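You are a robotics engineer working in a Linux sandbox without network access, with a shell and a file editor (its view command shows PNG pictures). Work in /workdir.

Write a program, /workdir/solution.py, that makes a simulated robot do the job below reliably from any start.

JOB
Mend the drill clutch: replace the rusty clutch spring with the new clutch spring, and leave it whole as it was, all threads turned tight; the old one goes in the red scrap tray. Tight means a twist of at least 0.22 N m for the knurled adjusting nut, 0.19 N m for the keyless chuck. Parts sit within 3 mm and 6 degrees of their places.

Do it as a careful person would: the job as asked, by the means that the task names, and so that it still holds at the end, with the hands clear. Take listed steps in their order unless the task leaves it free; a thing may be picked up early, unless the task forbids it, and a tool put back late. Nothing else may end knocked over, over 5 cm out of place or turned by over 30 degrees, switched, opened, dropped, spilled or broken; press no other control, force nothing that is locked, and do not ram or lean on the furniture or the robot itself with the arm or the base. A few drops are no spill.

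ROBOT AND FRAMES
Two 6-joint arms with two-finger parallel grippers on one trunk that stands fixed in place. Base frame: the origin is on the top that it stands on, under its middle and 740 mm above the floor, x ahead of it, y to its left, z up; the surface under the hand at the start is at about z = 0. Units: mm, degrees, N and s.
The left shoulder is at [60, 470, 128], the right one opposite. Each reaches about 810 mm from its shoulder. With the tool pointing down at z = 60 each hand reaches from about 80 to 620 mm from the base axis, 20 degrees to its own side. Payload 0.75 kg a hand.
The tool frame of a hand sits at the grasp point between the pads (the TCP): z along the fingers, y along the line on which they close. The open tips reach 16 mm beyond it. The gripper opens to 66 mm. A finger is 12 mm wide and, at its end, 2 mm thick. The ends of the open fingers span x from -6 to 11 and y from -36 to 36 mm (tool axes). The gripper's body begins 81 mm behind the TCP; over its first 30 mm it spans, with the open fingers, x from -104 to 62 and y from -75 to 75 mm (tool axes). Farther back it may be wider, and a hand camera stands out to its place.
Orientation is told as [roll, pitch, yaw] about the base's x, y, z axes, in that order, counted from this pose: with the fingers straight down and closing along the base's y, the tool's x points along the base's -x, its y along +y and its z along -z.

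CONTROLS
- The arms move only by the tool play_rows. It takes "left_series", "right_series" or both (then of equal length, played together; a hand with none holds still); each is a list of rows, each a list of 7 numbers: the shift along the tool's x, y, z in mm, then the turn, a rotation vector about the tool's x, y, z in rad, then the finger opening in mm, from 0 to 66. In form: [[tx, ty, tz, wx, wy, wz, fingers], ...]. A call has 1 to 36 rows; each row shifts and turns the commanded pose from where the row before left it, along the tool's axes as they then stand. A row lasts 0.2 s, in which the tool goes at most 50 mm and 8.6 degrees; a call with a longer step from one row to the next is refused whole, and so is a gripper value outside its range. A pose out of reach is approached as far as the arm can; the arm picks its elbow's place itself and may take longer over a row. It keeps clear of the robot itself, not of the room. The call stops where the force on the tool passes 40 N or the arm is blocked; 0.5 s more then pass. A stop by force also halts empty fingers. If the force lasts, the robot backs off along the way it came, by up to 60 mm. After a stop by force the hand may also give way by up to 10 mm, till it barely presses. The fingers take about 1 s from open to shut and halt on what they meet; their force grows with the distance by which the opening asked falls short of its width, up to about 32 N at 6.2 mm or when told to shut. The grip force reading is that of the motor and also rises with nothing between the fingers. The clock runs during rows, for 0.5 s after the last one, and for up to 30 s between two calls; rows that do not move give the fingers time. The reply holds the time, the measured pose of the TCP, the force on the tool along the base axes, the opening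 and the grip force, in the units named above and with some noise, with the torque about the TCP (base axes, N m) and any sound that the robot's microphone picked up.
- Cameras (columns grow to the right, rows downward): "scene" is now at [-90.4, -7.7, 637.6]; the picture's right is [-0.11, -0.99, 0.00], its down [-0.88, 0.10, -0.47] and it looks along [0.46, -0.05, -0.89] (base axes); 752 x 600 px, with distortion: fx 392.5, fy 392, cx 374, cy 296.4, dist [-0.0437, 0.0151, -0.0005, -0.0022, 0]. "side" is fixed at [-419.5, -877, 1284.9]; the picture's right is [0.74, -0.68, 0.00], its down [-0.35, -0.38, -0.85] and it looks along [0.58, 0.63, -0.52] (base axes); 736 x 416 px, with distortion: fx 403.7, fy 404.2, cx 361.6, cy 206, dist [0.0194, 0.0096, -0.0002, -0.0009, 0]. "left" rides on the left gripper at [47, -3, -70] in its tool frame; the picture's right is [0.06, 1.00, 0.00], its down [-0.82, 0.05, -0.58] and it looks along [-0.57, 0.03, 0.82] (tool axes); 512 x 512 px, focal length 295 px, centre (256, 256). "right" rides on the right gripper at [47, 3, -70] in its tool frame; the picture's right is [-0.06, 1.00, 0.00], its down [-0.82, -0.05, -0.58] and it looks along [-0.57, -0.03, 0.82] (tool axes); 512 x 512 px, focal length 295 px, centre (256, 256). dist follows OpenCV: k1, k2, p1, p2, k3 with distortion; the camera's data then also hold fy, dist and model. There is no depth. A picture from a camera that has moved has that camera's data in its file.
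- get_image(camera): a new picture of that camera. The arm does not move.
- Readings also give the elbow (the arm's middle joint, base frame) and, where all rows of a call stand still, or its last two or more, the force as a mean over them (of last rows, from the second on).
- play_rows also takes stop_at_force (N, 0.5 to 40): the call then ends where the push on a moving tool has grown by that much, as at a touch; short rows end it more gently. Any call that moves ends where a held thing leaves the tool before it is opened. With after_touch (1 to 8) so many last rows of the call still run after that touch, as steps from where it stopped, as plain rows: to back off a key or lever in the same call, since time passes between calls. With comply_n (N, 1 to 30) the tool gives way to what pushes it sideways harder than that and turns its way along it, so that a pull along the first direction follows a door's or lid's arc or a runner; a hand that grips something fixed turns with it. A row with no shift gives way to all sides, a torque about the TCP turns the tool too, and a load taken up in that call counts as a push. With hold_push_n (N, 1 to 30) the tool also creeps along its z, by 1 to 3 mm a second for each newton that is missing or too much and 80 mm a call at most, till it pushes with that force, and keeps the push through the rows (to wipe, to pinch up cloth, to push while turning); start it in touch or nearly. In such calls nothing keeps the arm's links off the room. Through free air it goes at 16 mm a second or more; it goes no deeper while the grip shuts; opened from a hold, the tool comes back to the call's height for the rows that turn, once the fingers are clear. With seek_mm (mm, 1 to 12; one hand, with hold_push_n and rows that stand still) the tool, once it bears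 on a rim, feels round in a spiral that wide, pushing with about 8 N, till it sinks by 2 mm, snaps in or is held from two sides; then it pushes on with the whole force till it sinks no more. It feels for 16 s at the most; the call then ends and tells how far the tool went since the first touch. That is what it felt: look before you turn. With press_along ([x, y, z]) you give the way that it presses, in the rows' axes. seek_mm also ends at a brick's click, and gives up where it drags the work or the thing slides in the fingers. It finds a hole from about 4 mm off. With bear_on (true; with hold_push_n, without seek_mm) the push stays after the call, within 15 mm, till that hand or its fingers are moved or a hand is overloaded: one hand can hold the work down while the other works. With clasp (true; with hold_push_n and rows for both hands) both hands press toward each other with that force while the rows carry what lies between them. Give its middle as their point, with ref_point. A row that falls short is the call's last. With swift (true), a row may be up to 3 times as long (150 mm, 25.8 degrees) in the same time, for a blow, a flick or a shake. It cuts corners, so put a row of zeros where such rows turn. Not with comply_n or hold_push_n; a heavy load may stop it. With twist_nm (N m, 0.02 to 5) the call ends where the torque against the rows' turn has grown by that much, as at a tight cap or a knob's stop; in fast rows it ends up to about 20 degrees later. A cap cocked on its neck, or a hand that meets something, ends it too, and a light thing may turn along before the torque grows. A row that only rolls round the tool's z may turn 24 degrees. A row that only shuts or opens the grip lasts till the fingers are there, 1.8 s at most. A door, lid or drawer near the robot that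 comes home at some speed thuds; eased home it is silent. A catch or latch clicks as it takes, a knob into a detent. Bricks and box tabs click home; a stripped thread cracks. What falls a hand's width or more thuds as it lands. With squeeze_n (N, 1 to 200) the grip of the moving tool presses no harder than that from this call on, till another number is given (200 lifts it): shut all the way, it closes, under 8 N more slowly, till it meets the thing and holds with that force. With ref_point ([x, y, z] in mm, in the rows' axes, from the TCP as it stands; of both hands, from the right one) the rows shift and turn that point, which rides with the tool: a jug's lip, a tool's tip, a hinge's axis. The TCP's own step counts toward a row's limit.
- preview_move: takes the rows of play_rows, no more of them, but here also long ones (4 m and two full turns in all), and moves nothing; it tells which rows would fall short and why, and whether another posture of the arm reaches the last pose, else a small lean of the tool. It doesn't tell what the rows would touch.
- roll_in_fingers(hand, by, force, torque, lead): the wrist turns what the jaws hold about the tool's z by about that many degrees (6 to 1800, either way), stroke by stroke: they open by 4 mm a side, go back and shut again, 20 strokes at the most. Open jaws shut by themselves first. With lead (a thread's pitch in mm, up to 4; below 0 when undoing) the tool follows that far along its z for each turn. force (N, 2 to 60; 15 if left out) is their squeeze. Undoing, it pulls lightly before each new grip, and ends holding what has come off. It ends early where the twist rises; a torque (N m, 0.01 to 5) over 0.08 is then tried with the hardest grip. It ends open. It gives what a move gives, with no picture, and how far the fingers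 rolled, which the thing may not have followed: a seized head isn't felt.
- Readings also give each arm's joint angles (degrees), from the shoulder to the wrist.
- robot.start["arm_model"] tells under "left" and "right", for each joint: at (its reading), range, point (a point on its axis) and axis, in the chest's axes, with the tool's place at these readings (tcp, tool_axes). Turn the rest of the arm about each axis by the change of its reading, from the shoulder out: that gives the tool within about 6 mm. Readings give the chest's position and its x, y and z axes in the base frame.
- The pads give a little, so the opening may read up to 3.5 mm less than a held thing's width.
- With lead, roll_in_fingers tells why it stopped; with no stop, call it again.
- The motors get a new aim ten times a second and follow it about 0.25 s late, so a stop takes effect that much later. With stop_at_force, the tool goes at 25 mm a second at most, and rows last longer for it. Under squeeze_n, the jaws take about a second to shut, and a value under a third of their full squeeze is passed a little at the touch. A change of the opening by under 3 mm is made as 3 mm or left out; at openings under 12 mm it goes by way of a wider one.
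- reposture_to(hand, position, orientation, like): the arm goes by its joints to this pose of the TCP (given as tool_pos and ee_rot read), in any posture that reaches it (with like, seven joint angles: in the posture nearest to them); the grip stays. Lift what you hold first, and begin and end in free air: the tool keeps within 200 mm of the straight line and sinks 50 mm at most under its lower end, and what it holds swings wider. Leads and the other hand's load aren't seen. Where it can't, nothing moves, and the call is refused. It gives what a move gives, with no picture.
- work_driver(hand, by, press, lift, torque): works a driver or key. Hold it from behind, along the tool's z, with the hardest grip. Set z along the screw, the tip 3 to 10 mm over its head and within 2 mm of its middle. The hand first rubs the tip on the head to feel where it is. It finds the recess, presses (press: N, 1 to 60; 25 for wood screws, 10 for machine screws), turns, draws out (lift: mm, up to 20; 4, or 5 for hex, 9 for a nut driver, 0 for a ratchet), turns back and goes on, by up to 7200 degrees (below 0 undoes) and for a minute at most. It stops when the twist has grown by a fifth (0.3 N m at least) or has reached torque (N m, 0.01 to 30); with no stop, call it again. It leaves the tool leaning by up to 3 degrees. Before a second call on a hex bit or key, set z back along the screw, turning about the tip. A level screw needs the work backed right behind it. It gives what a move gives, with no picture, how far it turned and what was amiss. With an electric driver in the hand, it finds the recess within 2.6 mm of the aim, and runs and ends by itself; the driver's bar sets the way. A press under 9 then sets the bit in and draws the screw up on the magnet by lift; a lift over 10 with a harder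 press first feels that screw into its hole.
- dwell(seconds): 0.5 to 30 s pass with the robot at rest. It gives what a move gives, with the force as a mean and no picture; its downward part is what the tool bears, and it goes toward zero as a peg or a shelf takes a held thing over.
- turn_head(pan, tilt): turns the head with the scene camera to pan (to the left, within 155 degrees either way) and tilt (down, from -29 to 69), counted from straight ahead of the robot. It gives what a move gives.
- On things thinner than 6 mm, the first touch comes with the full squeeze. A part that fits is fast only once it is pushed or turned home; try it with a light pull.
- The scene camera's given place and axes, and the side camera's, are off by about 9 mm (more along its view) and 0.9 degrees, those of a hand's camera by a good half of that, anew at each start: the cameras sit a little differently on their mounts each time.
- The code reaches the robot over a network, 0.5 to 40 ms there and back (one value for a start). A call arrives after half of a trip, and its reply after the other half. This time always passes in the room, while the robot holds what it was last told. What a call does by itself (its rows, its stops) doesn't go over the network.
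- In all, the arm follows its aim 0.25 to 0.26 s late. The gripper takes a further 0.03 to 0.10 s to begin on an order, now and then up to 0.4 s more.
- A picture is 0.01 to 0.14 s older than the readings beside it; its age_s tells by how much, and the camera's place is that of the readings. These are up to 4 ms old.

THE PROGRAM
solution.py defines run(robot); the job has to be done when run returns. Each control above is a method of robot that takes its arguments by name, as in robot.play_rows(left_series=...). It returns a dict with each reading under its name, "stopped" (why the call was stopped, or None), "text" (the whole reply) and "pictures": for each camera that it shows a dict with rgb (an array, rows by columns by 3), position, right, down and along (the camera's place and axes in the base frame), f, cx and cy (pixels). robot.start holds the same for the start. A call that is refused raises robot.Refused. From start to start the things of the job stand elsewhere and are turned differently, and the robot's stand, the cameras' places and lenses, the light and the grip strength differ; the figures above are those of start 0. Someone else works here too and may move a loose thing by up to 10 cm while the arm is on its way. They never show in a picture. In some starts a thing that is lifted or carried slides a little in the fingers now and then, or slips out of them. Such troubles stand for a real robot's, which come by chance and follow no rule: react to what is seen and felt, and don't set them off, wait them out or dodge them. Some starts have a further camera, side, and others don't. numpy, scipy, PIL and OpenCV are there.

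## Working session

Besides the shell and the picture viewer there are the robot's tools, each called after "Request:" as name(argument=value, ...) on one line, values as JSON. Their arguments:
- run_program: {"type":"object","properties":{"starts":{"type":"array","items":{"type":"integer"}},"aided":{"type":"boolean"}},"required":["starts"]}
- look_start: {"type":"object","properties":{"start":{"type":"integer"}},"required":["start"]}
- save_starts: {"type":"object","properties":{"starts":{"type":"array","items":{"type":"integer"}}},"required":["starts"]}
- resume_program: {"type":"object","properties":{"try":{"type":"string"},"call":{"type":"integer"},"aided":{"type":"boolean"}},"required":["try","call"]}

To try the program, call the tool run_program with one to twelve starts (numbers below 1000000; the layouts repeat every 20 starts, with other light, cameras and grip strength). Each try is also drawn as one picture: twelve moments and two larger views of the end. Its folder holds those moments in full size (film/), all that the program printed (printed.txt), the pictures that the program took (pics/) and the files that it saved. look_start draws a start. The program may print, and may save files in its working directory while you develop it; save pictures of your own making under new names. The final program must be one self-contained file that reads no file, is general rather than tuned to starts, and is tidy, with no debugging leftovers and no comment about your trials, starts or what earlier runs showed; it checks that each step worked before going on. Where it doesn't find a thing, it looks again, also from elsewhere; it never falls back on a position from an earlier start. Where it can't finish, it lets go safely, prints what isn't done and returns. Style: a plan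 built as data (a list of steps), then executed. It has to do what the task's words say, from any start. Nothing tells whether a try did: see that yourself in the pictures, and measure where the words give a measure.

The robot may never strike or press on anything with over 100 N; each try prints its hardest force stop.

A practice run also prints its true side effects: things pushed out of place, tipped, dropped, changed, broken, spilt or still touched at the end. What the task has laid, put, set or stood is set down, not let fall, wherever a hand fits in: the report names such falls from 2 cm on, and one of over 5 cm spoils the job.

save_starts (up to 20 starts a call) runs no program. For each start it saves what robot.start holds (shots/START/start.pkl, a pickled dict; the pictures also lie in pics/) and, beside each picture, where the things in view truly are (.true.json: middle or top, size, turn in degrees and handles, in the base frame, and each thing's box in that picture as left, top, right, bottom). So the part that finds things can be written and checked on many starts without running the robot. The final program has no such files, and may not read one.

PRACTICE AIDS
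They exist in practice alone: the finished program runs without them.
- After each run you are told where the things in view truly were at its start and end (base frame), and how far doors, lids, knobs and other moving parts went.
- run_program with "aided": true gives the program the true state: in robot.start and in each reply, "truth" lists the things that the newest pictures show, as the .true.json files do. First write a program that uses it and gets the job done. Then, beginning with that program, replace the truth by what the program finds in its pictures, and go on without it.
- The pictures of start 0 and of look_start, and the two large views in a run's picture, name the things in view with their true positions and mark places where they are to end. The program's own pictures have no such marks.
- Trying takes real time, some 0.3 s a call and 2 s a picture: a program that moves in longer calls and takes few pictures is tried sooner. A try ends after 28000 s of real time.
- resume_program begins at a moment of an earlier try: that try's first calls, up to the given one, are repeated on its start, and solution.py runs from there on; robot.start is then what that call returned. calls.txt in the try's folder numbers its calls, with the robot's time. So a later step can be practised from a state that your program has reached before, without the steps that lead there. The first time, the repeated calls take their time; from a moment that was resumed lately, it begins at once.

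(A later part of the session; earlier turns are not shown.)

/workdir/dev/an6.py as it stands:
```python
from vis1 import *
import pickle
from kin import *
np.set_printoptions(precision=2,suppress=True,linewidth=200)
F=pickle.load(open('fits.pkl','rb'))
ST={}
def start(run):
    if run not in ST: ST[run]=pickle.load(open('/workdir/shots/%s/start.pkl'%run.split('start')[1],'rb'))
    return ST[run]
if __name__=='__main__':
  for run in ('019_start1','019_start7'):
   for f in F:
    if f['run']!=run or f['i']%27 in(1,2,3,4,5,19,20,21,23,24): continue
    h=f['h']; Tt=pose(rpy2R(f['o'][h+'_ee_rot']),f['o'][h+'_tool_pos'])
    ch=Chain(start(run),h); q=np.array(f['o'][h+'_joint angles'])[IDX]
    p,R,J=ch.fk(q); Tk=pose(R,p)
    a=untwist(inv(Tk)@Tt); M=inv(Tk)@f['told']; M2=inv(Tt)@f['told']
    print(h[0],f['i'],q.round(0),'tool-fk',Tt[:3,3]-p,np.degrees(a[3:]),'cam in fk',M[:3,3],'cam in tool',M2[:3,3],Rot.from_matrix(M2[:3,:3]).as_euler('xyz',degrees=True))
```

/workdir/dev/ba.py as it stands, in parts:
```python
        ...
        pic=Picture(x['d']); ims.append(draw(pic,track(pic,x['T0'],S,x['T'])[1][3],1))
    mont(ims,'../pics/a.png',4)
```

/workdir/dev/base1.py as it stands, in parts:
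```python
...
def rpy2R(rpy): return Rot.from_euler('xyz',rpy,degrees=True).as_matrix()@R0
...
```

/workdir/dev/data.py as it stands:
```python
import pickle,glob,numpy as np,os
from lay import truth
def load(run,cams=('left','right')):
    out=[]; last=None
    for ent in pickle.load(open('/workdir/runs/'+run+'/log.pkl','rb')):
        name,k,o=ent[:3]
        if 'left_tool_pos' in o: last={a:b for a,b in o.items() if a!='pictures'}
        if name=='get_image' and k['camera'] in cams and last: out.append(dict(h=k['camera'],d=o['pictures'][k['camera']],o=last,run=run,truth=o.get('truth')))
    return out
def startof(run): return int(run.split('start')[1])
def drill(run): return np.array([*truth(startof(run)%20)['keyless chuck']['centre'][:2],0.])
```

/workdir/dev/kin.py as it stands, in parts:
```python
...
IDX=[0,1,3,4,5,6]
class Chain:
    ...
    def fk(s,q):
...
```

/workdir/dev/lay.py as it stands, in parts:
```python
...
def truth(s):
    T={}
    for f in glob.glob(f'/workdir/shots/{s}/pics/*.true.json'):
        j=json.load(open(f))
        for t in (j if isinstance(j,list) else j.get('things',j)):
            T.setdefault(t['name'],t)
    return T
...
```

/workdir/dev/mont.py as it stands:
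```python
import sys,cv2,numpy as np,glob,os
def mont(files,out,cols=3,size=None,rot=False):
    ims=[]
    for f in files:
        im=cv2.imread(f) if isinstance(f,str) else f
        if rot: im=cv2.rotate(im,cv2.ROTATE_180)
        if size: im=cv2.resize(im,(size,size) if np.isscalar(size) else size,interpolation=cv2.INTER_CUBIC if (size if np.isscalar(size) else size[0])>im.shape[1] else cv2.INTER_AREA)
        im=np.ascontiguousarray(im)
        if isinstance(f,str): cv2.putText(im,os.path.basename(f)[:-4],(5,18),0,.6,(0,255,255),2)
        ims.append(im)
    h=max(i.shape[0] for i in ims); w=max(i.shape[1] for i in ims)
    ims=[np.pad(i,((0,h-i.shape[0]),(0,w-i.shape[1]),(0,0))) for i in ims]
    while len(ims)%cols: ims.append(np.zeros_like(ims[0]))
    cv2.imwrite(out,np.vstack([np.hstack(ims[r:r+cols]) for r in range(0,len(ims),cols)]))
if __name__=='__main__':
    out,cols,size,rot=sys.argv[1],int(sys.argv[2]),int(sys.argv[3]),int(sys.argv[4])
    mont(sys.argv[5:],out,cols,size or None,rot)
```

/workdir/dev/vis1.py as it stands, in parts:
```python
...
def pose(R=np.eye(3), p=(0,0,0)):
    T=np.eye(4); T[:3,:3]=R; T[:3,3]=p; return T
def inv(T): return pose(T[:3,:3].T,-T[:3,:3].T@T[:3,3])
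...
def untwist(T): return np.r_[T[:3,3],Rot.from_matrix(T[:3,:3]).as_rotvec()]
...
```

```bash
cd /workdir/dev; cat > an7.py <<'E'
from an6 import *
MOUNT={h:pose(Rot.from_euler('xyz',[-35.1,0,90-3.45*s],degrees=True).as_matrix(),[47.2,-2.9*s,-70.2]) for h,s in(('left',1),('right',-1))}
def adj(T):
    R=T[:3,:3]; p=T[:3,3]; K=np.array([[0,-p[2],p[1]],[p[2],0,-p[0]],[-p[1],p[0],0]])
    return np.block([[R,K@R],[np.zeros((3,3)),R]])
def prep(f):
    h=f['h']; Tt=pose(rpy2R(f['o'][h+'_ee_rot']),f['o'][h+'_tool_pos'])
    ch=Chain(start(f['run']),h); q=np.array(f['o'][h+'_joint angles'])[IDX]
    p,R,J=ch.fk(q); Tc=Tt@MOUNT[h]
    Jt=np.vstack([R.T@J[:3],R.T@J[3:]])
    Jc=adj(inv(MOUNT[h]))@Jt
    f['Jc']=Jc*np.pi/180; f['q']=q; f['y']=untwist(inv(Tc)@f['T']); f['Tc']=Tc; f['J']=J
    f['tau']=J.T@np.r_[f['o'][h+'_force'],np.array(f['o'][h+'_torque'])*1000]/1000
    a2=np.radians(q[1]); 
    # gravity lever arms
    S=np.array([60,470*(1 if h=='left' else -1),128.]); el=np.array(f['o'][h+'_elbow']); w=p-200*R[:,2]; g=p-110*R[:,2]
    u=np.cross(J[3:,1],[0,0,1.])
    def tq(i,o,P): return J[3:,i]@np.cross(P-o,[0,0,-1.])/1000
    f['g']=np.array([0,.5*tq(1,S,el)+.5*tq(1,S,w)+.9*tq(1,S,g),.5*tq(2,el,w)+.9*tq(2,el,g),.9*tq(3,w,g),.9*tq(4,w,g),0])*9.81
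    C=np.linalg.inv(f['H']/.25+1e-6*np.eye(6))+np.diag([.15]*3+[np.radians(.04)]*3)**2
    f['W']=np.linalg.cholesky(np.linalg.inv(C)).T
for f in F: prep(f)
F=[f for f in F if f['i']%27 not in(1,2,3,4,5)]
def design(f,terms):
    c=[];s=[];n=[]
    def add(v,sd,nm): c.append(v); s.append(sd); n.append(nm)
    for k in range(6): add(np.eye(6)[k]*(1 if k<3 else np.pi/180),3 if k<3 else 1,'m%d'%k)
    for k in range(6): add(f['Jc'][:,k],2,'o%d'%k)
    if 'base' in terms:
        A=adj(inv(f['Tc'])@pose(p=[60,470*(1 if f['h']=='left' else -1),128.]))
        for k in range(6): add(A[:,k]*(1 if k<3 else np.pi/180),3 if k<3 else .5,'b%d'%k)
    if 'g' in terms:
        for k in(1,2,3,4): add(f['Jc'][:,k]*f['g'][k],.5,'g%d'%k)
    if 'tau' in terms:
        for k in range(6): add(f['Jc'][:,k]*f['tau'][k],1,'t%d'%k)
    if 'sg' in terms:
        for k in (3,4): add(f['Jc'][:,k]*np.tanh(f['g'][k]/.03),1,'s%d'%k)
    if 'lin' in terms:
        for k in range(6): add(f['Jc'][:,k]*(f['q'][k]-[65,0,80,0,90,0][k])/60,1,'l%d'%k)
    if 'h' in terms:
        for k in range(6):
            for fn in(np.sin,np.cos): add(f['Jc'][:,k]*fn(np.radians(f['q'][k])),.5,'h%d'%k)
    return np.array(c).T,np.array(s),n
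def solve(G,terms):
    w=np.ones(len(G))
    for it in range(4):
        D=[design(f,terms) for f in G]
        A=np.vstack([f['W']@d[0]*k for f,d,k in zip(G,D,w)]+[np.diag(1/D[0][1])]); b=np.concatenate([f['W']@f['y']*k for f,k in zip(G,w)]+[0*D[0][1]])
        x=np.linalg.lstsq(A,b,rcond=None)[0]
        chi=np.array([np.linalg.norm(f['W']@(f['y']-d[0]@x)) for f,d in zip(G,D)]); w=1/np.sqrt(1+(chi/5)**2)
    return x,chi,D
if __name__=='__main__':
  for terms in([],['base'],['g'],['tau'],['sg'],['lin'],['h'],['g','sg'],['g','sg','tau'],['base','g','sg','tau','h']):
    med=[]
    for run in sorted({f['run'] for f in F}):
        for h in('left','right'):
            G=[f for f in F if f['run']==run and f['h']==h]
            x,chi,D=solve(G,terms); med.append(np.median(chi))
            if terms==['g','sg','tau']: print(run,h[0],len(G),x[:6],x[6:12],x[12:16],x[16:22],x[22:])
    print(terms,np.array(med),np.mean(med).round(2))
E
python3 an7.py
```

```text
[] [3.87 3.19 5.37 3.32 6.84 8.19 6.13 5.24 5.41 4.1  5.01 5.93] 5.22
['base'] [1.71 1.8  3.17 2.57 3.29 3.26 5.38 3.31 2.52 3.18 3.87 2.7 ] 3.06
['g'] [3.67 2.71 5.37 3.14 5.54 8.52 5.95 4.78 4.61 3.62 4.19 5.59] 4.81
['tau'] [3.65 3.12 5.15 3.2  6.69 8.58 6.26 5.2  5.05 4.15 5.01 6.07] 5.18
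['sg'] [3.44 3.28 5.06 3.26 6.51 7.25 5.79 4.99 5.25 3.76 4.94 5.78] 4.94
['lin'] [3.22 2.97 5.1  3.2  5.65 7.43 6.23 3.63 4.5  3.34 4.22 4.83] 4.53
['h'] [2.67 2.86 4.74 3.   6.3  7.55 5.99 3.91 4.31 3.3  3.86 4.81] 4.44
['g', 'sg'] [3.32 2.75 5.38 3.08 5.43 6.78 5.47 4.82 4.58 3.62 4.2  5.46] 4.57
019_start1 l 19 [ 0.08  0.21 -2.49  0.28  0.61  0.02] [-0.22 -0.57  0.09  0.42  0.32  1.28] [ 0.02  0.01  0.49 -0.52] [-0.06 -0.01  0.01  0.12  0.01  0.17] [0.08 0.28]
019_start1 r 17 [-0.04 -5.24  1.43 -0.4  -0.3   0.27] [ 0.31 -0.88  1.19  1.01 -1.79  1.55] [ 0.06 -0.09  0.17  0.56] [ 0.04  0.01  0.01 -0.26  0.    0.24] [ 0.05 -0.05]
019_start13 l 22 [-4.54  0.25  1.26  0.22  0.4   0.87] [-0.95 -0.47  0.39  1.85  0.22 -0.26] [0.03 0.   1.11 0.23] [-0.23 -0.    0.    0.69  0.01  0.23] [-0.19  0.02]
019_start13 r 18 [-3.26 -2.52 -0.48 -0.12 -0.23 -0.29] [-0.12 -0.12  0.94  0.88 -0.79 -1.6 ] [ 0.02 -0.09  0.29  0.51] [-0.02  0.   -0.01  0.07  0.01  0.3 ] [-0.06 -0.06]
019_start19 l 22 [-1.78 -0.3  -7.35  0.76  0.94 -0.25] [-2.06 -2.08 -1.41  5.8  -0.43  3.64] [ 0.07  0.68  0.17 -0.35] [-0.04  0.01  0.03  0.   -0.02 -0.18] [-0.09  0.09]
019_start19 r 20 [-0.64  2.06  4.23 -0.16  0.23 -0.36] [-1.7   0.15  2.86  1.63  2.09 -1.93] [-0.05 -0.54  0.27 -0.91] [-0.02  0.   -0.   -0.1   0.    0.39] [0.31 0.35]
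019_start2 l 15 [ 1.5   2.3   0.87 -0.13  0.34 -0.96] [ 3.23  2.7  -1.17 -9.08 -0.81  3.37] [-0.12  0.    0.07 -0.12] [ 0.04  0.03 -0.03  0.06  0.04 -0.1 ] [ 0.   -0.05]
019_start2 r 18 [ 3.02  2.72  6.2   0.12  0.09 -0.32] [ 0.39 -0.42  0.42 -0.1  -0.92 -0.14] [ 0.01 -0.08  0.16  0.66] [ 0.03  0.02 -0.01  0.16  0.02  0.1 ] [-0.02  0.  ]
019_start6 l 21 [-0.14  2.74  3.73 -0.16  0.1   0.05] [-1.62 -1.14  0.42  4.14  0.27  0.11] [0.05 0.1  0.4  0.78] [-0.1  -0.01  0.01  0.28  0.   -0.49] [-0.1  -0.08]
019_start6 r 18 [-1.09 -4.22  1.16  0.1  -0.24 -0.11] [-1.42 -2.03  0.6   5.62 -1.   -0.21] [0.09 0.06 0.59 0.08] [ 0.02  0.02 -0.01  0.01  0.03 -0.21] [0.07 0.01]
019_start7 l 22 [ 1.57  0.85 -0.79  0.77 -0.13  0.31] [-0.27 -0.8   0.57  1.54 -0.46 -1.89] [ 0.07 -0.01  0.01  0.41] [ 0.01  0.05 -0.    0.01  0.    0.71] [0.04 0.01]
019_start7 r 13 [ 1.23 -2.47 -1.47 -0.13 -0.42  0.79] [ 0.34 -1.46  0.29  1.94 -1.83  4.01] [ 0.09 -0.05  0.06 -0.05] [-0.09  0.03 -0.02  0.42  0.01 -0.09] [-0.21  0.23]
['g', 'sg', 'tau'] [3.41 2.86 5.18 3.07 5.34 6.82 5.38 4.82 4.79 3.64 3.96 5.04] 4.52
['base', 'g', 'sg', 'tau', 'h'] [1.66 1.51 2.65 2.22 2.89 2.81 5.71 3.15 2.27 2.93 3.4  1.96] 2.76
```

```bash
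cd /workdir/dev; cat > an8.py <<'E'
from an7 import *
from lay import truth
for terms in(['base','g'],):
    for run in sorted({f['run'] for f in F}):
        T=truth(int(run.split('start')[1])); print(run,[(k[:8],T[k].get('centre') or T[k].get('top'),T[k]['yaw']) for k in T if 'chuck' in k or 'scrap' in k])
        for h in('left','right'):
            G=[f for f in F if f['run']==run and f['h']==h]
            x,chi,D=solve(G,terms)
            print('  ',h[0],len(G),'m',x[:6],'o',x[6:12],'b',x[12:18],'g',x[18:])
            print('      ',[(f['i']%27,int(c)) for f,c in zip(G,chi)])
E
python3 an8.py
```

```text
019_start1 [('keyless ', [280.0, -100.0, 206.0], -90.0), ('red scra', [290.0, -300.0, 4.0], -90.0), ('scrap tr', [290.0, -300.0, 13.0], -90.0)]
   l 19 m [-0.09  0.13 -4.91  0.09  0.58  0.01] o [ 0.11 -0.31 -0.62 -0.16  0.51  1.32] b [ 0.38  0.82 -2.47 -0.01  0.78  0.02] g [-0.01  0.04  0.17 -0.02]
       [(0, 1), (6, 1), (7, 2), (8, 5), (9, 2), (10, 1), (13, 3), (15, 1), (16, 1), (17, 1), (18, 1), (19, 1), (20, 0), (21, 1), (22, 1), (23, 1), (24, 1), (25, 1), (26, 3)]
   r 17 m [-0.44 -4.17 -0.72 -0.53 -0.27  0.22] o [-0.14  0.67  1.01  0.9  -1.82  1.16] b [-5.52 -2.17 -1.75  0.17  0.06 -0.01] g [-0.03 -0.26 -0.3   0.11]
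       [(0, 1), (6, 2), (7, 6), (8, 1), (9, 1), (10, 4), (11, 3), (12, 1), (13, 1), (14, 2), (16, 1), (17, 2), (19, 0), (20, 1), (21, 2), (25, 0), (26, 1)]
019_start13 [('keyless ', [280.0, 0.0, 206.0], -90.0), ('red scra', [290.0, -200.0, 4.0], -90.0), ('scrap tr', [290.0, -200.0, 13.0], -90.0)]
   l 22 m [-4.85  0.46 -0.07  0.13  0.36  0.79] o [-0.44  0.14  0.17  1.57  0.56  0.02] b [ 2.74  0.38 -2.47 -0.69  0.11  0.07] g [0.03 0.   0.35 0.05]
       [(0, 1), (6, 1), (7, 2), (8, 7), (9, 2), (10, 2), (11, 2), (12, 10), (13, 3), (14, 3), (15, 3), (16, 3), (17, 4), (18, 1), (19, 2), (20, 10), (21, 8), (22, 1), (23, 3), (24, 3), (25, 2), (26, 1)]
   r 18 m [-3.48 -2.08 -1.52 -0.17 -0.23 -0.31] o [-0.34  0.32  0.59  1.04 -0.71 -1.76] b [-1.22 -0.05 -1.25  0.02 -0.26 -0.  ] g [-0.   -0.05  0.04  0.08]
       [(0, 3), (6, 3), (7, 7), (8, 2), (9, 1), (10, 3), (11, 8), (12, 1), (13, 2), (16, 1), (17, 1), (19, 1), (20, 2), (21, 2), (22, 2), (23, 5), (24, 3), (26, 1)]
019_start19 [('keyless ', [180.0, 0.0, 206.0], -90.0), ('red scra', [190.0, -200.0, 4.0], -90.0), ('scrap tr', [190.0, -200.0, 13.0], -90.0)]
   l 22 m [-2.19  0.65 -9.95  0.68  0.94 -0.27] o [-1.65 -0.14 -0.01  5.47 -0.36  3.84] b [ 0.13  4.29 -2.19 -0.92  0.32  0.11] g [0.03 0.11 0.07 0.05]
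       [(0, 1), (6, 3), (7, 2), (8, 3), (9, 6), (10, 4), (11, 3), (12, 2), (13, 5), (14, 2), (15, 1), (16, 1), (17, 1), (18, 2), (19, 3), (20, 11), (21, 22), (22, 1), (23, 51), (24, 8), (25, 4), (26, 5)]
   r 20 m [ 0.13  0.67  3.84 -0.29  0.26 -0.12] o [-0.41  0.06 -0.01  1.35  2.86 -0.95] b [ 8.62 -1.94 -3.38  0.13  0.57  0.  ] g [-0.03 -0.04  0.01 -0.03]
       [(0, 1), (6, 4), (7, 7), (8, 2), (9, 5), (10, 4), (11, 7), (12, 1), (13, 5), (16, 2), (17, 2), (18, 1), (19, 1), (20, 2), (21, 1), (22, 3), (23, 9), (24, 8), (25, 4), (26, 1)]
019_start2 [('keyless ', [180.0, 100.0, 206.0], -90.0), ('red scra', [190.0, -100.0, 4.0], -90.0)]
   l 15 m [ 1.44  1.58  2.45 -0.04  0.27 -0.89] o [ 2.59  0.36 -0.82 -8.91 -0.96  3.02] b [ 0.26 -7.76  0.77 -0.01 -0.24 -0.19] g [ 0.05  0.31  0.01 -0.17]
       [(9, 3), (11, 5), (14, 1), (15, 5), (16, 4), (17, 2), (18, 2), (19, 1), (20, 9), (21, 12), (22, 13), (23, 12), (24, 85), (25, 5), (26, 4)]
   r 18 m [ 3.04  3.67  3.4  -0.04  0.03 -0.41] o [ 0.21 -0.21 -0.19 -0.57 -0.51 -0.32] b [-3.2   1.43 -4.51  0.33  0.6   0.03] g [ 0.01 -0.01  0.13  0.11]
       [(0, 3), (6, 2), (7, 5), (8, 2), (9, 6), (10, 2), (11, 5), (12, 2), (13, 5), (16, 2), (17, 1), (19, 3), (20, 1), (21, 2), (22, 9), (23, 10), (24, 10), (26, 3)]
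019_start6 [('keyless ', [130.0, -50.0, 206.0], -90.0), ('red scra', [140.0, -250.0, 4.0], -90.0), ('scrap tr', [140.0, -250.0, 13.0], -90.0)]
   l 21 m [-0.35  2.15  1.92 -0.42  0.07  0.  ] o [-1.23  0.48 -0.92  4.02  0.73  0.28] b [ 1.84  3.35 -2.63 -0.75  0.13  0.11] g [ 0.01  0.18 -0.01 -0.17]
       [(0, 2), (6, 12), (7, 2), (8, 5), (9, 9), (10, 3), (11, 3), (12, 9), (13, 1), (15, 1), (16, 1), (17, 1), (18, 1), (19, 1), (20, 2), (21, 2), (22, 2), (23, 2), (24, 2), (25, 11), (26, 1)]
   r 18 m [-1.35 -2.4  -2.7  -0.09 -0.2  -0.11] o [-1.54 -0.09 -0.3   5.41 -1.04 -0.41] b [-3.13 -4.7  -3.2   0.23  0.27 -0.1 ] g [-0.04  0.04 -0.23 -0.32]
       [(0, 2), (6, 3), (7, 9), (8, 3), (9, 11), (10, 7), (11, 6), (12, 2), (13, 2), (16, 3), (17, 1), (19, 1), (20, 1), (21, 3), (22, 1), (23, 2), (25, 4), (26, 3)]
019_start7 [('keyless ', [180.0, 50.0, 206.0], -90.0), ('red scra', [190.0, -150.0, 4.0], -90.0)]
   l 22 m [ 2.02  2.27 -3.7   0.7  -0.17  0.28] o [-0.42  0.85 -0.62  1.55 -0.03 -2.04] b [-1.37  0.87 -4.89 -0.93 -0.31 -0.  ] g [ 0.01  0.1  -0.05 -0.31]
       [(0, 3), (6, 4), (7, 1), (8, 4), (9, 4), (10, 3), (11, 2), (12, 4), (13, 1), (14, 3), (15, 2), (16, 2), (17, 2), (18, 1), (19, 2), (20, 12), (21, 11), (22, 3), (23, 31), (24, 4), (25, 5), (26, 4)]
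   r 13 m [ 0.21 -0.58 -5.24 -0.31 -0.44  0.66] o [-0.51 -0.92 -1.53  1.97 -1.45  3.26] b [-7.11  1.33 -5.78 -0.03 -0.1  -0.05] g [0.05 0.24 0.03 0.01]
       [(0, 3), (6, 2), (7, 7), (8, 1), (9, 4), (10, 2), (11, 3), (12, 1), (13, 2), (16, 1), (17, 2), (19, 1), (20, 1)]
```

```bash
cd /workdir/dev; cat > ls0.py <<'E'
from data import *
import sys
k=0
for r in sorted(os.listdir('/workdir/runs')):
    if not r.endswith('start0') or not os.path.exists('/workdir/runs/'+r+'/log.pkl'): continue
    for i,x in enumerate(load(r)):
        h=x['h']; print(r[:3],i,h[0],np.round(x['o'][h+'_tool_pos']).astype(int).tolist(),int(x['o'][h+'_ee_rot'][2]),x['o'][h+'_width'],end=' | ')
    print()
E
python3 ls0.py
```

```text
002 0 l [291, 401, 299] 9 66.0 | 002 1 l [328, 399, 225] 10 66.0 | 002 2 l [349, 293, 215] 9 66.0 | 002 3 l [335, 288, 154] 10 66.0 | 002 4 l [218, 201, 194] -80 66.0 | 002 5 l [217, 92, 198] -79 66.0 | 002 6 l [217, 66, 149] -80 66.0 | 002 7 l [215, 71, 274] -79 66.0 | 002 8 l [231, -1, 282] -70 66.0 | 002 9 l [230, -2, 266] -69 66.0 | 002 10 l [230, 1, 266] -70 66.0 | 
003 0 l [232, -1, 264] -70 66.0 | 003 1 r [241, -172, 199] 85 66.0 | 003 2 l [232, -1, 193] -70 66.0 | 003 3 r [241, -172, 198] 85 66.0 | 003 4 l [232, -1, 193] -70 40.0 | 003 5 r [241, -172, 198] 85 66.0 | 003 6 r [240, -172, 197] 85 66.0 | 003 7 r [240, -172, 197] 85 66.0 | 003 8 l [232, 1, 225] 105 41.2 | 
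004 0 l [231, -2, 264] -70 66.0 | 004 1 l [232, -3, 257] 130 66.0 | 004 2 l [232, -4, 253] 175 66.0 | 004 3 l [231, -3, 255] -140 66.0 | 004 4 l [231, -1, 264] -95 66.0 | 004 5 l [232, -2, 261] -50 66.0 | 004 6 l [232, -4, 252] -5 66.0 | 004 7 l [232, -2, 258] 39 66.0 | 004 8 l [231, -2, 264] 84 66.0 | 004 9 l [232, -2, 208] 129 66.0 | 004 10 r [241, -172, 197] 85 66.0 | 004 11 r [240, -172, 197] 85 66.0 | 004 12 r [240, -172, 197] 85 66.0 | 004 13 r [240, -172, 197] 85 66.0 | 004 14 r [240, -172, 197] 85 66.0 | 004 15 r [240, -171, 197] 85 66.0 | 004 16 r [240, -171, 197] 85 66.0 | 
005 0 r [240, -172, 196] 85 66.0 | 005 1 r [240, -172, 196] 85 66.0 | 005 2 r [240, -172, 196] 85 66.0 | 005 3 r [240, -172, 196] 85 66.0 | 005 4 r [240, -172, 196] 85 66.0 | 005 5 r [240, -172, 196] 85 66.0 | 005 6 r [240, -172, 196] 85 66.0 | 005 7 r [240, -172, 196] 85 66.0 | 005 8 r [240, -172, 196] 85 66.0 | 005 9 r [240, -172, 196] 85 66.0 | 
006 0 l [232, -1, 214] -69 40.9 | 006 1 r [240, -172, 196] 85 66.0 | 006 2 l [232, 0, 228] -69 40.9 | 006 3 r [240, -172, 196] 85 66.0 | 006 4 l [232, 0, 238] -69 40.9 | 006 5 r [240, -172, 196] 85 66.0 | 006 6 l [232, 0, 248] -69 40.9 | 006 7 r [240, -172, 196] 85 66.0 | 006 8 l [221, 55, 244] -69 40.7 | 006 9 r [240, -172, 196] 85 66.0 | 006 10 l [192, 278, 74] -55 40.7 | 006 11 l [192, 280, 35] -55 40.7 | 006 12 l [193, 281, 35] -55 65.8 | 006 13 l [191, 284, 89] -55 65.8 | 006 14 l [190, 282, 193] -55 65.8 | 006 15 l [232, 2, 235] -69 65.8 | 006 16 l [232, -1, 199] -69 65.8 | 006 17 l [232, 1, 157] -69 65.8 | 006 18 r [240, -172, 196] 85 66.0 | 006 19 l [232, 1, 158] -69 51.5 | 006 20 r [240, -172, 196] 85 66.0 | 006 21 r [240, -172, 196] 85 66.0 | 006 22 r [240, -172, 196] 85 66.0 | 006 23 r [240, -172, 196] 85 66.0 | 006 24 r [240, -172, 196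] 85 66.0 | 
007 0 l [232, 2, 230] -69 51.5 | 007 1 l [271, 181, 62] -54 51.5 | 007 2 l [272, 180, 23] -54 51.5 | 007 3 l [271, 180, 23] -54 65.5 | 007 4 l [271, 182, 76] -54 65.5 | 007 5 l [250, 153, 192] -69 65.5 | 007 6 l [225, 28, 165] -70 65.5 | 007 7 l [224, 32, 219] -70 65.5 | 007 8 l [229, 2, 230] -70 65.5 | 007 9 l [230, -2, 178] 129 65.5 | 007 10 r [240, -172, 196] 85 66.0 | 007 11 r [240, -172, 196] 85 66.0 | 007 12 r [240, -171, 196] 85 66.0 | 007 13 r [240, -172, 196] 85 66.0 | 007 14 r [240, -171, 196] 85 66.0 | 007 15 r [240, -172, 196] 85 66.0 | 007 16 r [240, -172, 196] 85 66.0 | 007 17 r [240, -171, 196] 85 66.0 | 007 18 r [240, -171, 196] 85 66.0 | 007 19 r [240, -171, 196] 85 66.0 | 007 20 r [240, -171, 196] 85 66.0 | 007 21 r [240, -171, 196] 85 66.0 | 007 22 r [240, -171, 196] 85 66.0 | 
008 0 r [240, -171, 196] 85 66.0 | 008 1 r [240, -172, 196] 85 66.0 | 008 2 r [240, -171, 196] 85 66.0 | 008 3 r [240, -171, 196] 85 66.0 | 008 4 r [240, -171, 196] 85 66.0 | 008 5 r [240, -171, 196] 85 66.0 | 008 6 r [240, -171, 196] 85 66.0 | 008 7 r [240, -172, 196] 85 66.0 | 008 8 r [240, -171, 196] 85 66.0 | 008 9 r [240, -171, 196] 85 66.0 | 008 10 l [230, 1, 192] -69 55.7 | 008 11 l [232, 1, 193] -70 39.1 | 008 12 l [230, 1, 200] -70 39.1 | 008 13 l [229, 1, 209] -70 39.1 | 008 14 l [229, 1, 216] -70 39.1 | 
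009 0 l [287, 280, 65] -50 39.1 | 009 1 l [287, 277, 23] -50 39.1 | 009 2 l [287, 277, 23] -50 66.0 | 009 3 l [286, 279, 58] -50 66.0 | 009 4 l [286, 278, 117] -50 66.0 | 009 5 l [249, 154, 196] -69 66.0 | 009 6 l [225, 29, 163] -70 66.0 | 009 7 l [226, 32, 216] -70 66.0 | 009 8 l [232, 1, 229] -70 66.0 | 009 9 l [232, -1, 161] -70 49.9 | 009 10 r [240, -171, 196] 85 66.0 | 009 11 l [232, 0, 162] -70 30.8 | 009 12 l [232, 0, 172] -70 30.8 | 009 13 l [232, 1, 187] -70 30.8 | 009 14 l [232, 1, 202] -70 30.8 | 009 15 l [232, 0, 219] -70 30.8 | 009 16 l [112, 259, 60] -69 30.8 | 009 17 l [112, 258, 20] -70 30.8 | 009 18 l [112, 258, 20] -70 49.9 | 009 19 l [111, 263, 58] -69 65.8 | 009 20 l [111, 262, 147] -69 65.8 | 009 21 l [248, 155, 198] -70 65.8 | 009 22 l [227, 31, 153] -69 65.8 | 009 23 l [226, 34, 217] -69 65.8 | 009 24 l [231, 2, 228] -69 65.8 | 009 25 l [232, -1, 178] -69 65.8 | 009 26 r [240, -171, 196] 85 66.0 | 009 27 l [160, 149, 198] -69 65.8 | 009 28 l [145, 152, 115] -69 65.8 | 009 29 l [145, 151, 66] -69 65.8 | 
010 0 l [146, 149, 25] -69 49.9 | 010 1 l [147, 150, 23] -69 30.8 | 010 2 l [229, 1, 228] -69 30.8 | 010 3 l [230, -2, 206] -69 30.8 | 010 4 l [230, -2, 190] -69 30.8 | 010 5 l [232, 0, 180] -69 30.8 | 010 6 l [232, 0, 169] -69 30.8 | 010 7 l [231, 0, 159] -69 30.8 | 010 8 l [231, 0, 160] -69 49.9 | 010 9 l [229, 2, 237] -69 49.9 | 010 10 l [284, 277, 62] -50 66.0 | 010 11 l [287, 274, 21] -50 66.0 | 010 12 l [287, 275, 19] -50 39.1 | 010 13 l [229, 0, 228] -70 39.1 | 010 14 l [230, -3, 205] -70 39.1 | 010 15 l [230, -2, 188] -70 39.1 | 010 16 l [229, 0, 185] -70 39.1 | 
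011 0 l [229, 2, 186] -109 39.1 | 011 1 l [231, 1, 187] -149 39.1 | 011 2 l [230, 2, 187] 170 39.1 | 011 3 l [231, 2, 187] 130 39.1 | 011 4 l [231, 3, 187] 130 58.2 | 011 5 l [232, 1, 186] 90 39.1 | 011 6 l [231, 2, 186] -69 39.1 | 011 7 l [232, 1, 185] 130 39.1 | 011 8 l [232, 1, 185] 130 58.2 | 011 9 l [232, 1, 183] 90 38.6 | 011 10 l [232, 2, 182] -69 38.6 | 011 11 l [232, 1, 182] 130 38.6 | 
012 0 l [232, 1, 179] 131 38.4 | 012 1 l [232, 1, 176] 130 38.4 | 012 2 l [232, 1, 175] 130 38.4 | 012 3 l [232, 1, 173] 130 38.4 | 012 4 l [231, 0, 173] 70 38.6 | 012 5 l [231, 0, 173] 50 38.6 | 012 6 l [231, 1, 173] 30 38.4 | 012 7 l [230, 1, 173] 10 38.4 | 012 8 l [230, 1, 173] -9 38.6 | 012 9 l [230, 2, 173] -29 38.6 | 012 10 l [231, 2, 173] -49 38.6 | 012 11 l [231, 3, 173] -68 38.6 | 012 12 l [231, 2, 173] -86 38.6 | 
013 0 l [232, 2, 173] -92 38.9 | 013 1 l [232, 4, 173] -97 38.9 | 013 2 l [233, 6, 173] -104 38.4 | 013 3 l [234, 7, 173] -109 38.4 | 013 4 l [234, 5, 173] -116 38.4 | 013 5 l [235, 6, 173] -123 37.7 | 013 6 l [236, 7, 173] -127 37.5 | 
014 0 l [230, 1, 173] -89 59.6 | 014 1 l [230, -1, 242] -74 59.6 | 014 2 l [279, 171, 96] -64 65.5 | 014 3 l [281, 171, 29] -64 65.5 | 014 4 l [281, 170, 29] -64 51.1 | 014 5 l [279, 177, 220] -63 51.1 | 014 6 l [227, 2, 242] -79 51.1 | 014 7 l [228, -2, 215] -79 51.1 | 014 8 l [228, -2, 199] -79 51.1 | 014 9 l [228, -2, 198] -79 51.1 | 014 10 l [227, 0, 199] -79 51.1 | 014 11 l [228, 1, 197] -79 51.1 | 014 12 l [228, 0, 197] -79 51.1 | 014 13 l [228, 0, 197] -79 51.1 | 014 14 l [228, 0, 197] -79 51.1 | 014 15 l [228, 0, 196] -79 51.1 | 014 16 l [232, -2, 184] -79 50.1 | 014 17 l [232, -2, 184] -79 50.1 | 014 18 l [232, -2, 184] -79 50.1 | 014 19 l [232, -3, 183] -79 50.1 | 014 20 l [232, -4, 182] -79 50.4 | 
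015 0 l [269, 180, 91] -60 65.5 | 015 1 l [270, 181, 18] -60 65.5 | 015 2 l [270, 181, 18] -60 51.5 | 015 3 l [271, 181, 216] -59 51.5 | 015 4 l [230, 3, 232] -75 51.5 | 015 5 l [230, 0, 207] -75 51.5 | 015 6 l [231, -1, 192] -75 51.5 | 015 7 l [230, 0, 179] -75 51.5 | 015 8 l [230, 0, 168] -75 51.5 | 015 9 l [230, 1, 163] -75 51.5 | 015 10 l [230, 1, 159] -75 51.5 | 015 11 l [231, 2, 154] -75 51.5 | 015 12 l [231, 2, 154] -75 51.5 | 015 13 l [231, 2, 154] -75 51.5 | 015 14 l [231, 2, 153] -75 51.5 | 015 15 l [231, 3, 153] -75 51.5 | 015 16 l [231, 3, 153] -75 51.5 | 015 17 l [231, 3, 153] -75 51.5 | 015 18 l [231, 3, 152] -75 51.5 | 
016 0 l [230, 0, 232] -70 65.5 | 016 1 l [191, 284, 110] -54 65.5 | 016 2 l [189, 284, 36] -54 65.5 | 016 3 l [189, 285, 35] -55 40.7 | 016 4 l [188, 283, 236] -55 40.7 | 016 5 l [234, 1, 240] -69 40.7 | 016 6 l [234, -2, 220] -69 40.7 | 016 7 l [234, -1, 218] -69 40.7 | 016 8 l [234, 0, 218] -69 40.7 | 016 9 l [234, 1, 218] -69 40.7 | 016 10 l [231, 1, 218] -109 40.7 | 016 11 l [230, 1, 218] -149 40.7 | 016 12 l [229, 2, 218] 170 40.7 | 016 13 l [230, 2, 218] 130 40.7 | 
017 0 l [230, 2, 218] 129 40.7 | 017 1 l [230, 2, 218] 129 40.7 | 017 2 l [233, 1, 216] 130 40.7 | 017 3 l [233, 1, 216] 130 40.7 | 017 4 l [233, 1, 216] 130 40.7 | 017 5 l [233, 0, 215] 129 40.7 | 017 6 l [233, 0, 216] 129 40.7 | 017 7 l [233, -1, 215] 129 40.7 | 017 8 l [233, -1, 215] 129 40.7 | 017 9 l [233, -1, 215] 129 40.7 | 
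018 0 l [233, -1, 215] 129 40.7 | 018 1 l [232, 1, 209] 130 40.9 | 018 2 l [232, 1, 207] 130 41.2 | 018 3 l [232, 1, 205] 130 40.9 | 018 4 l [233, 0, 204] 130 40.7 | 018 5 l [232, 2, 204] -91 41.2 | 018 6 l [232, 2, 204] -93 40.9 | 018 7 l [232, 2, 204] -99 40.9 | 018 8 l [232, 2, 204] -104 41.2 | 018 9 l [232, 1, 204] -111 40.7 | 018 10 l [232, 2, 204] -115 40.7 | 018 11 l [232, 2, 246] -119 65.8 | 
```

```bash
cd /workdir/dev; cat > pick.py <<'E'
from data import *
from mont import mont
import sys,cv2
C={}
def get(s):
    r,i=s.split(':'); r=r if 'start' in r else r+'_start0'
    if r not in C: C[r]=load(r)
    return C[r][int(i)]
if __name__=='__main__':
    ims=[]
    for s in sys.argv[2:]:
        im=np.ascontiguousarray(cv2.rotate(get(s)['d']['rgb'][:,:,::-1],cv2.ROTATE_180)); cv2.putText(im,s,(5,18),0,.6,(0,255,255),2); ims.append(im)
    mont(ims,'../pics/a.png',int(sys.argv[1]))
E
python3 pick.py 4 016:1 016:4 016:5 015:0 015:3 015:4 010:10 009:0 010:13 009:29 010:2 009:16
```

```text
(no output)
```

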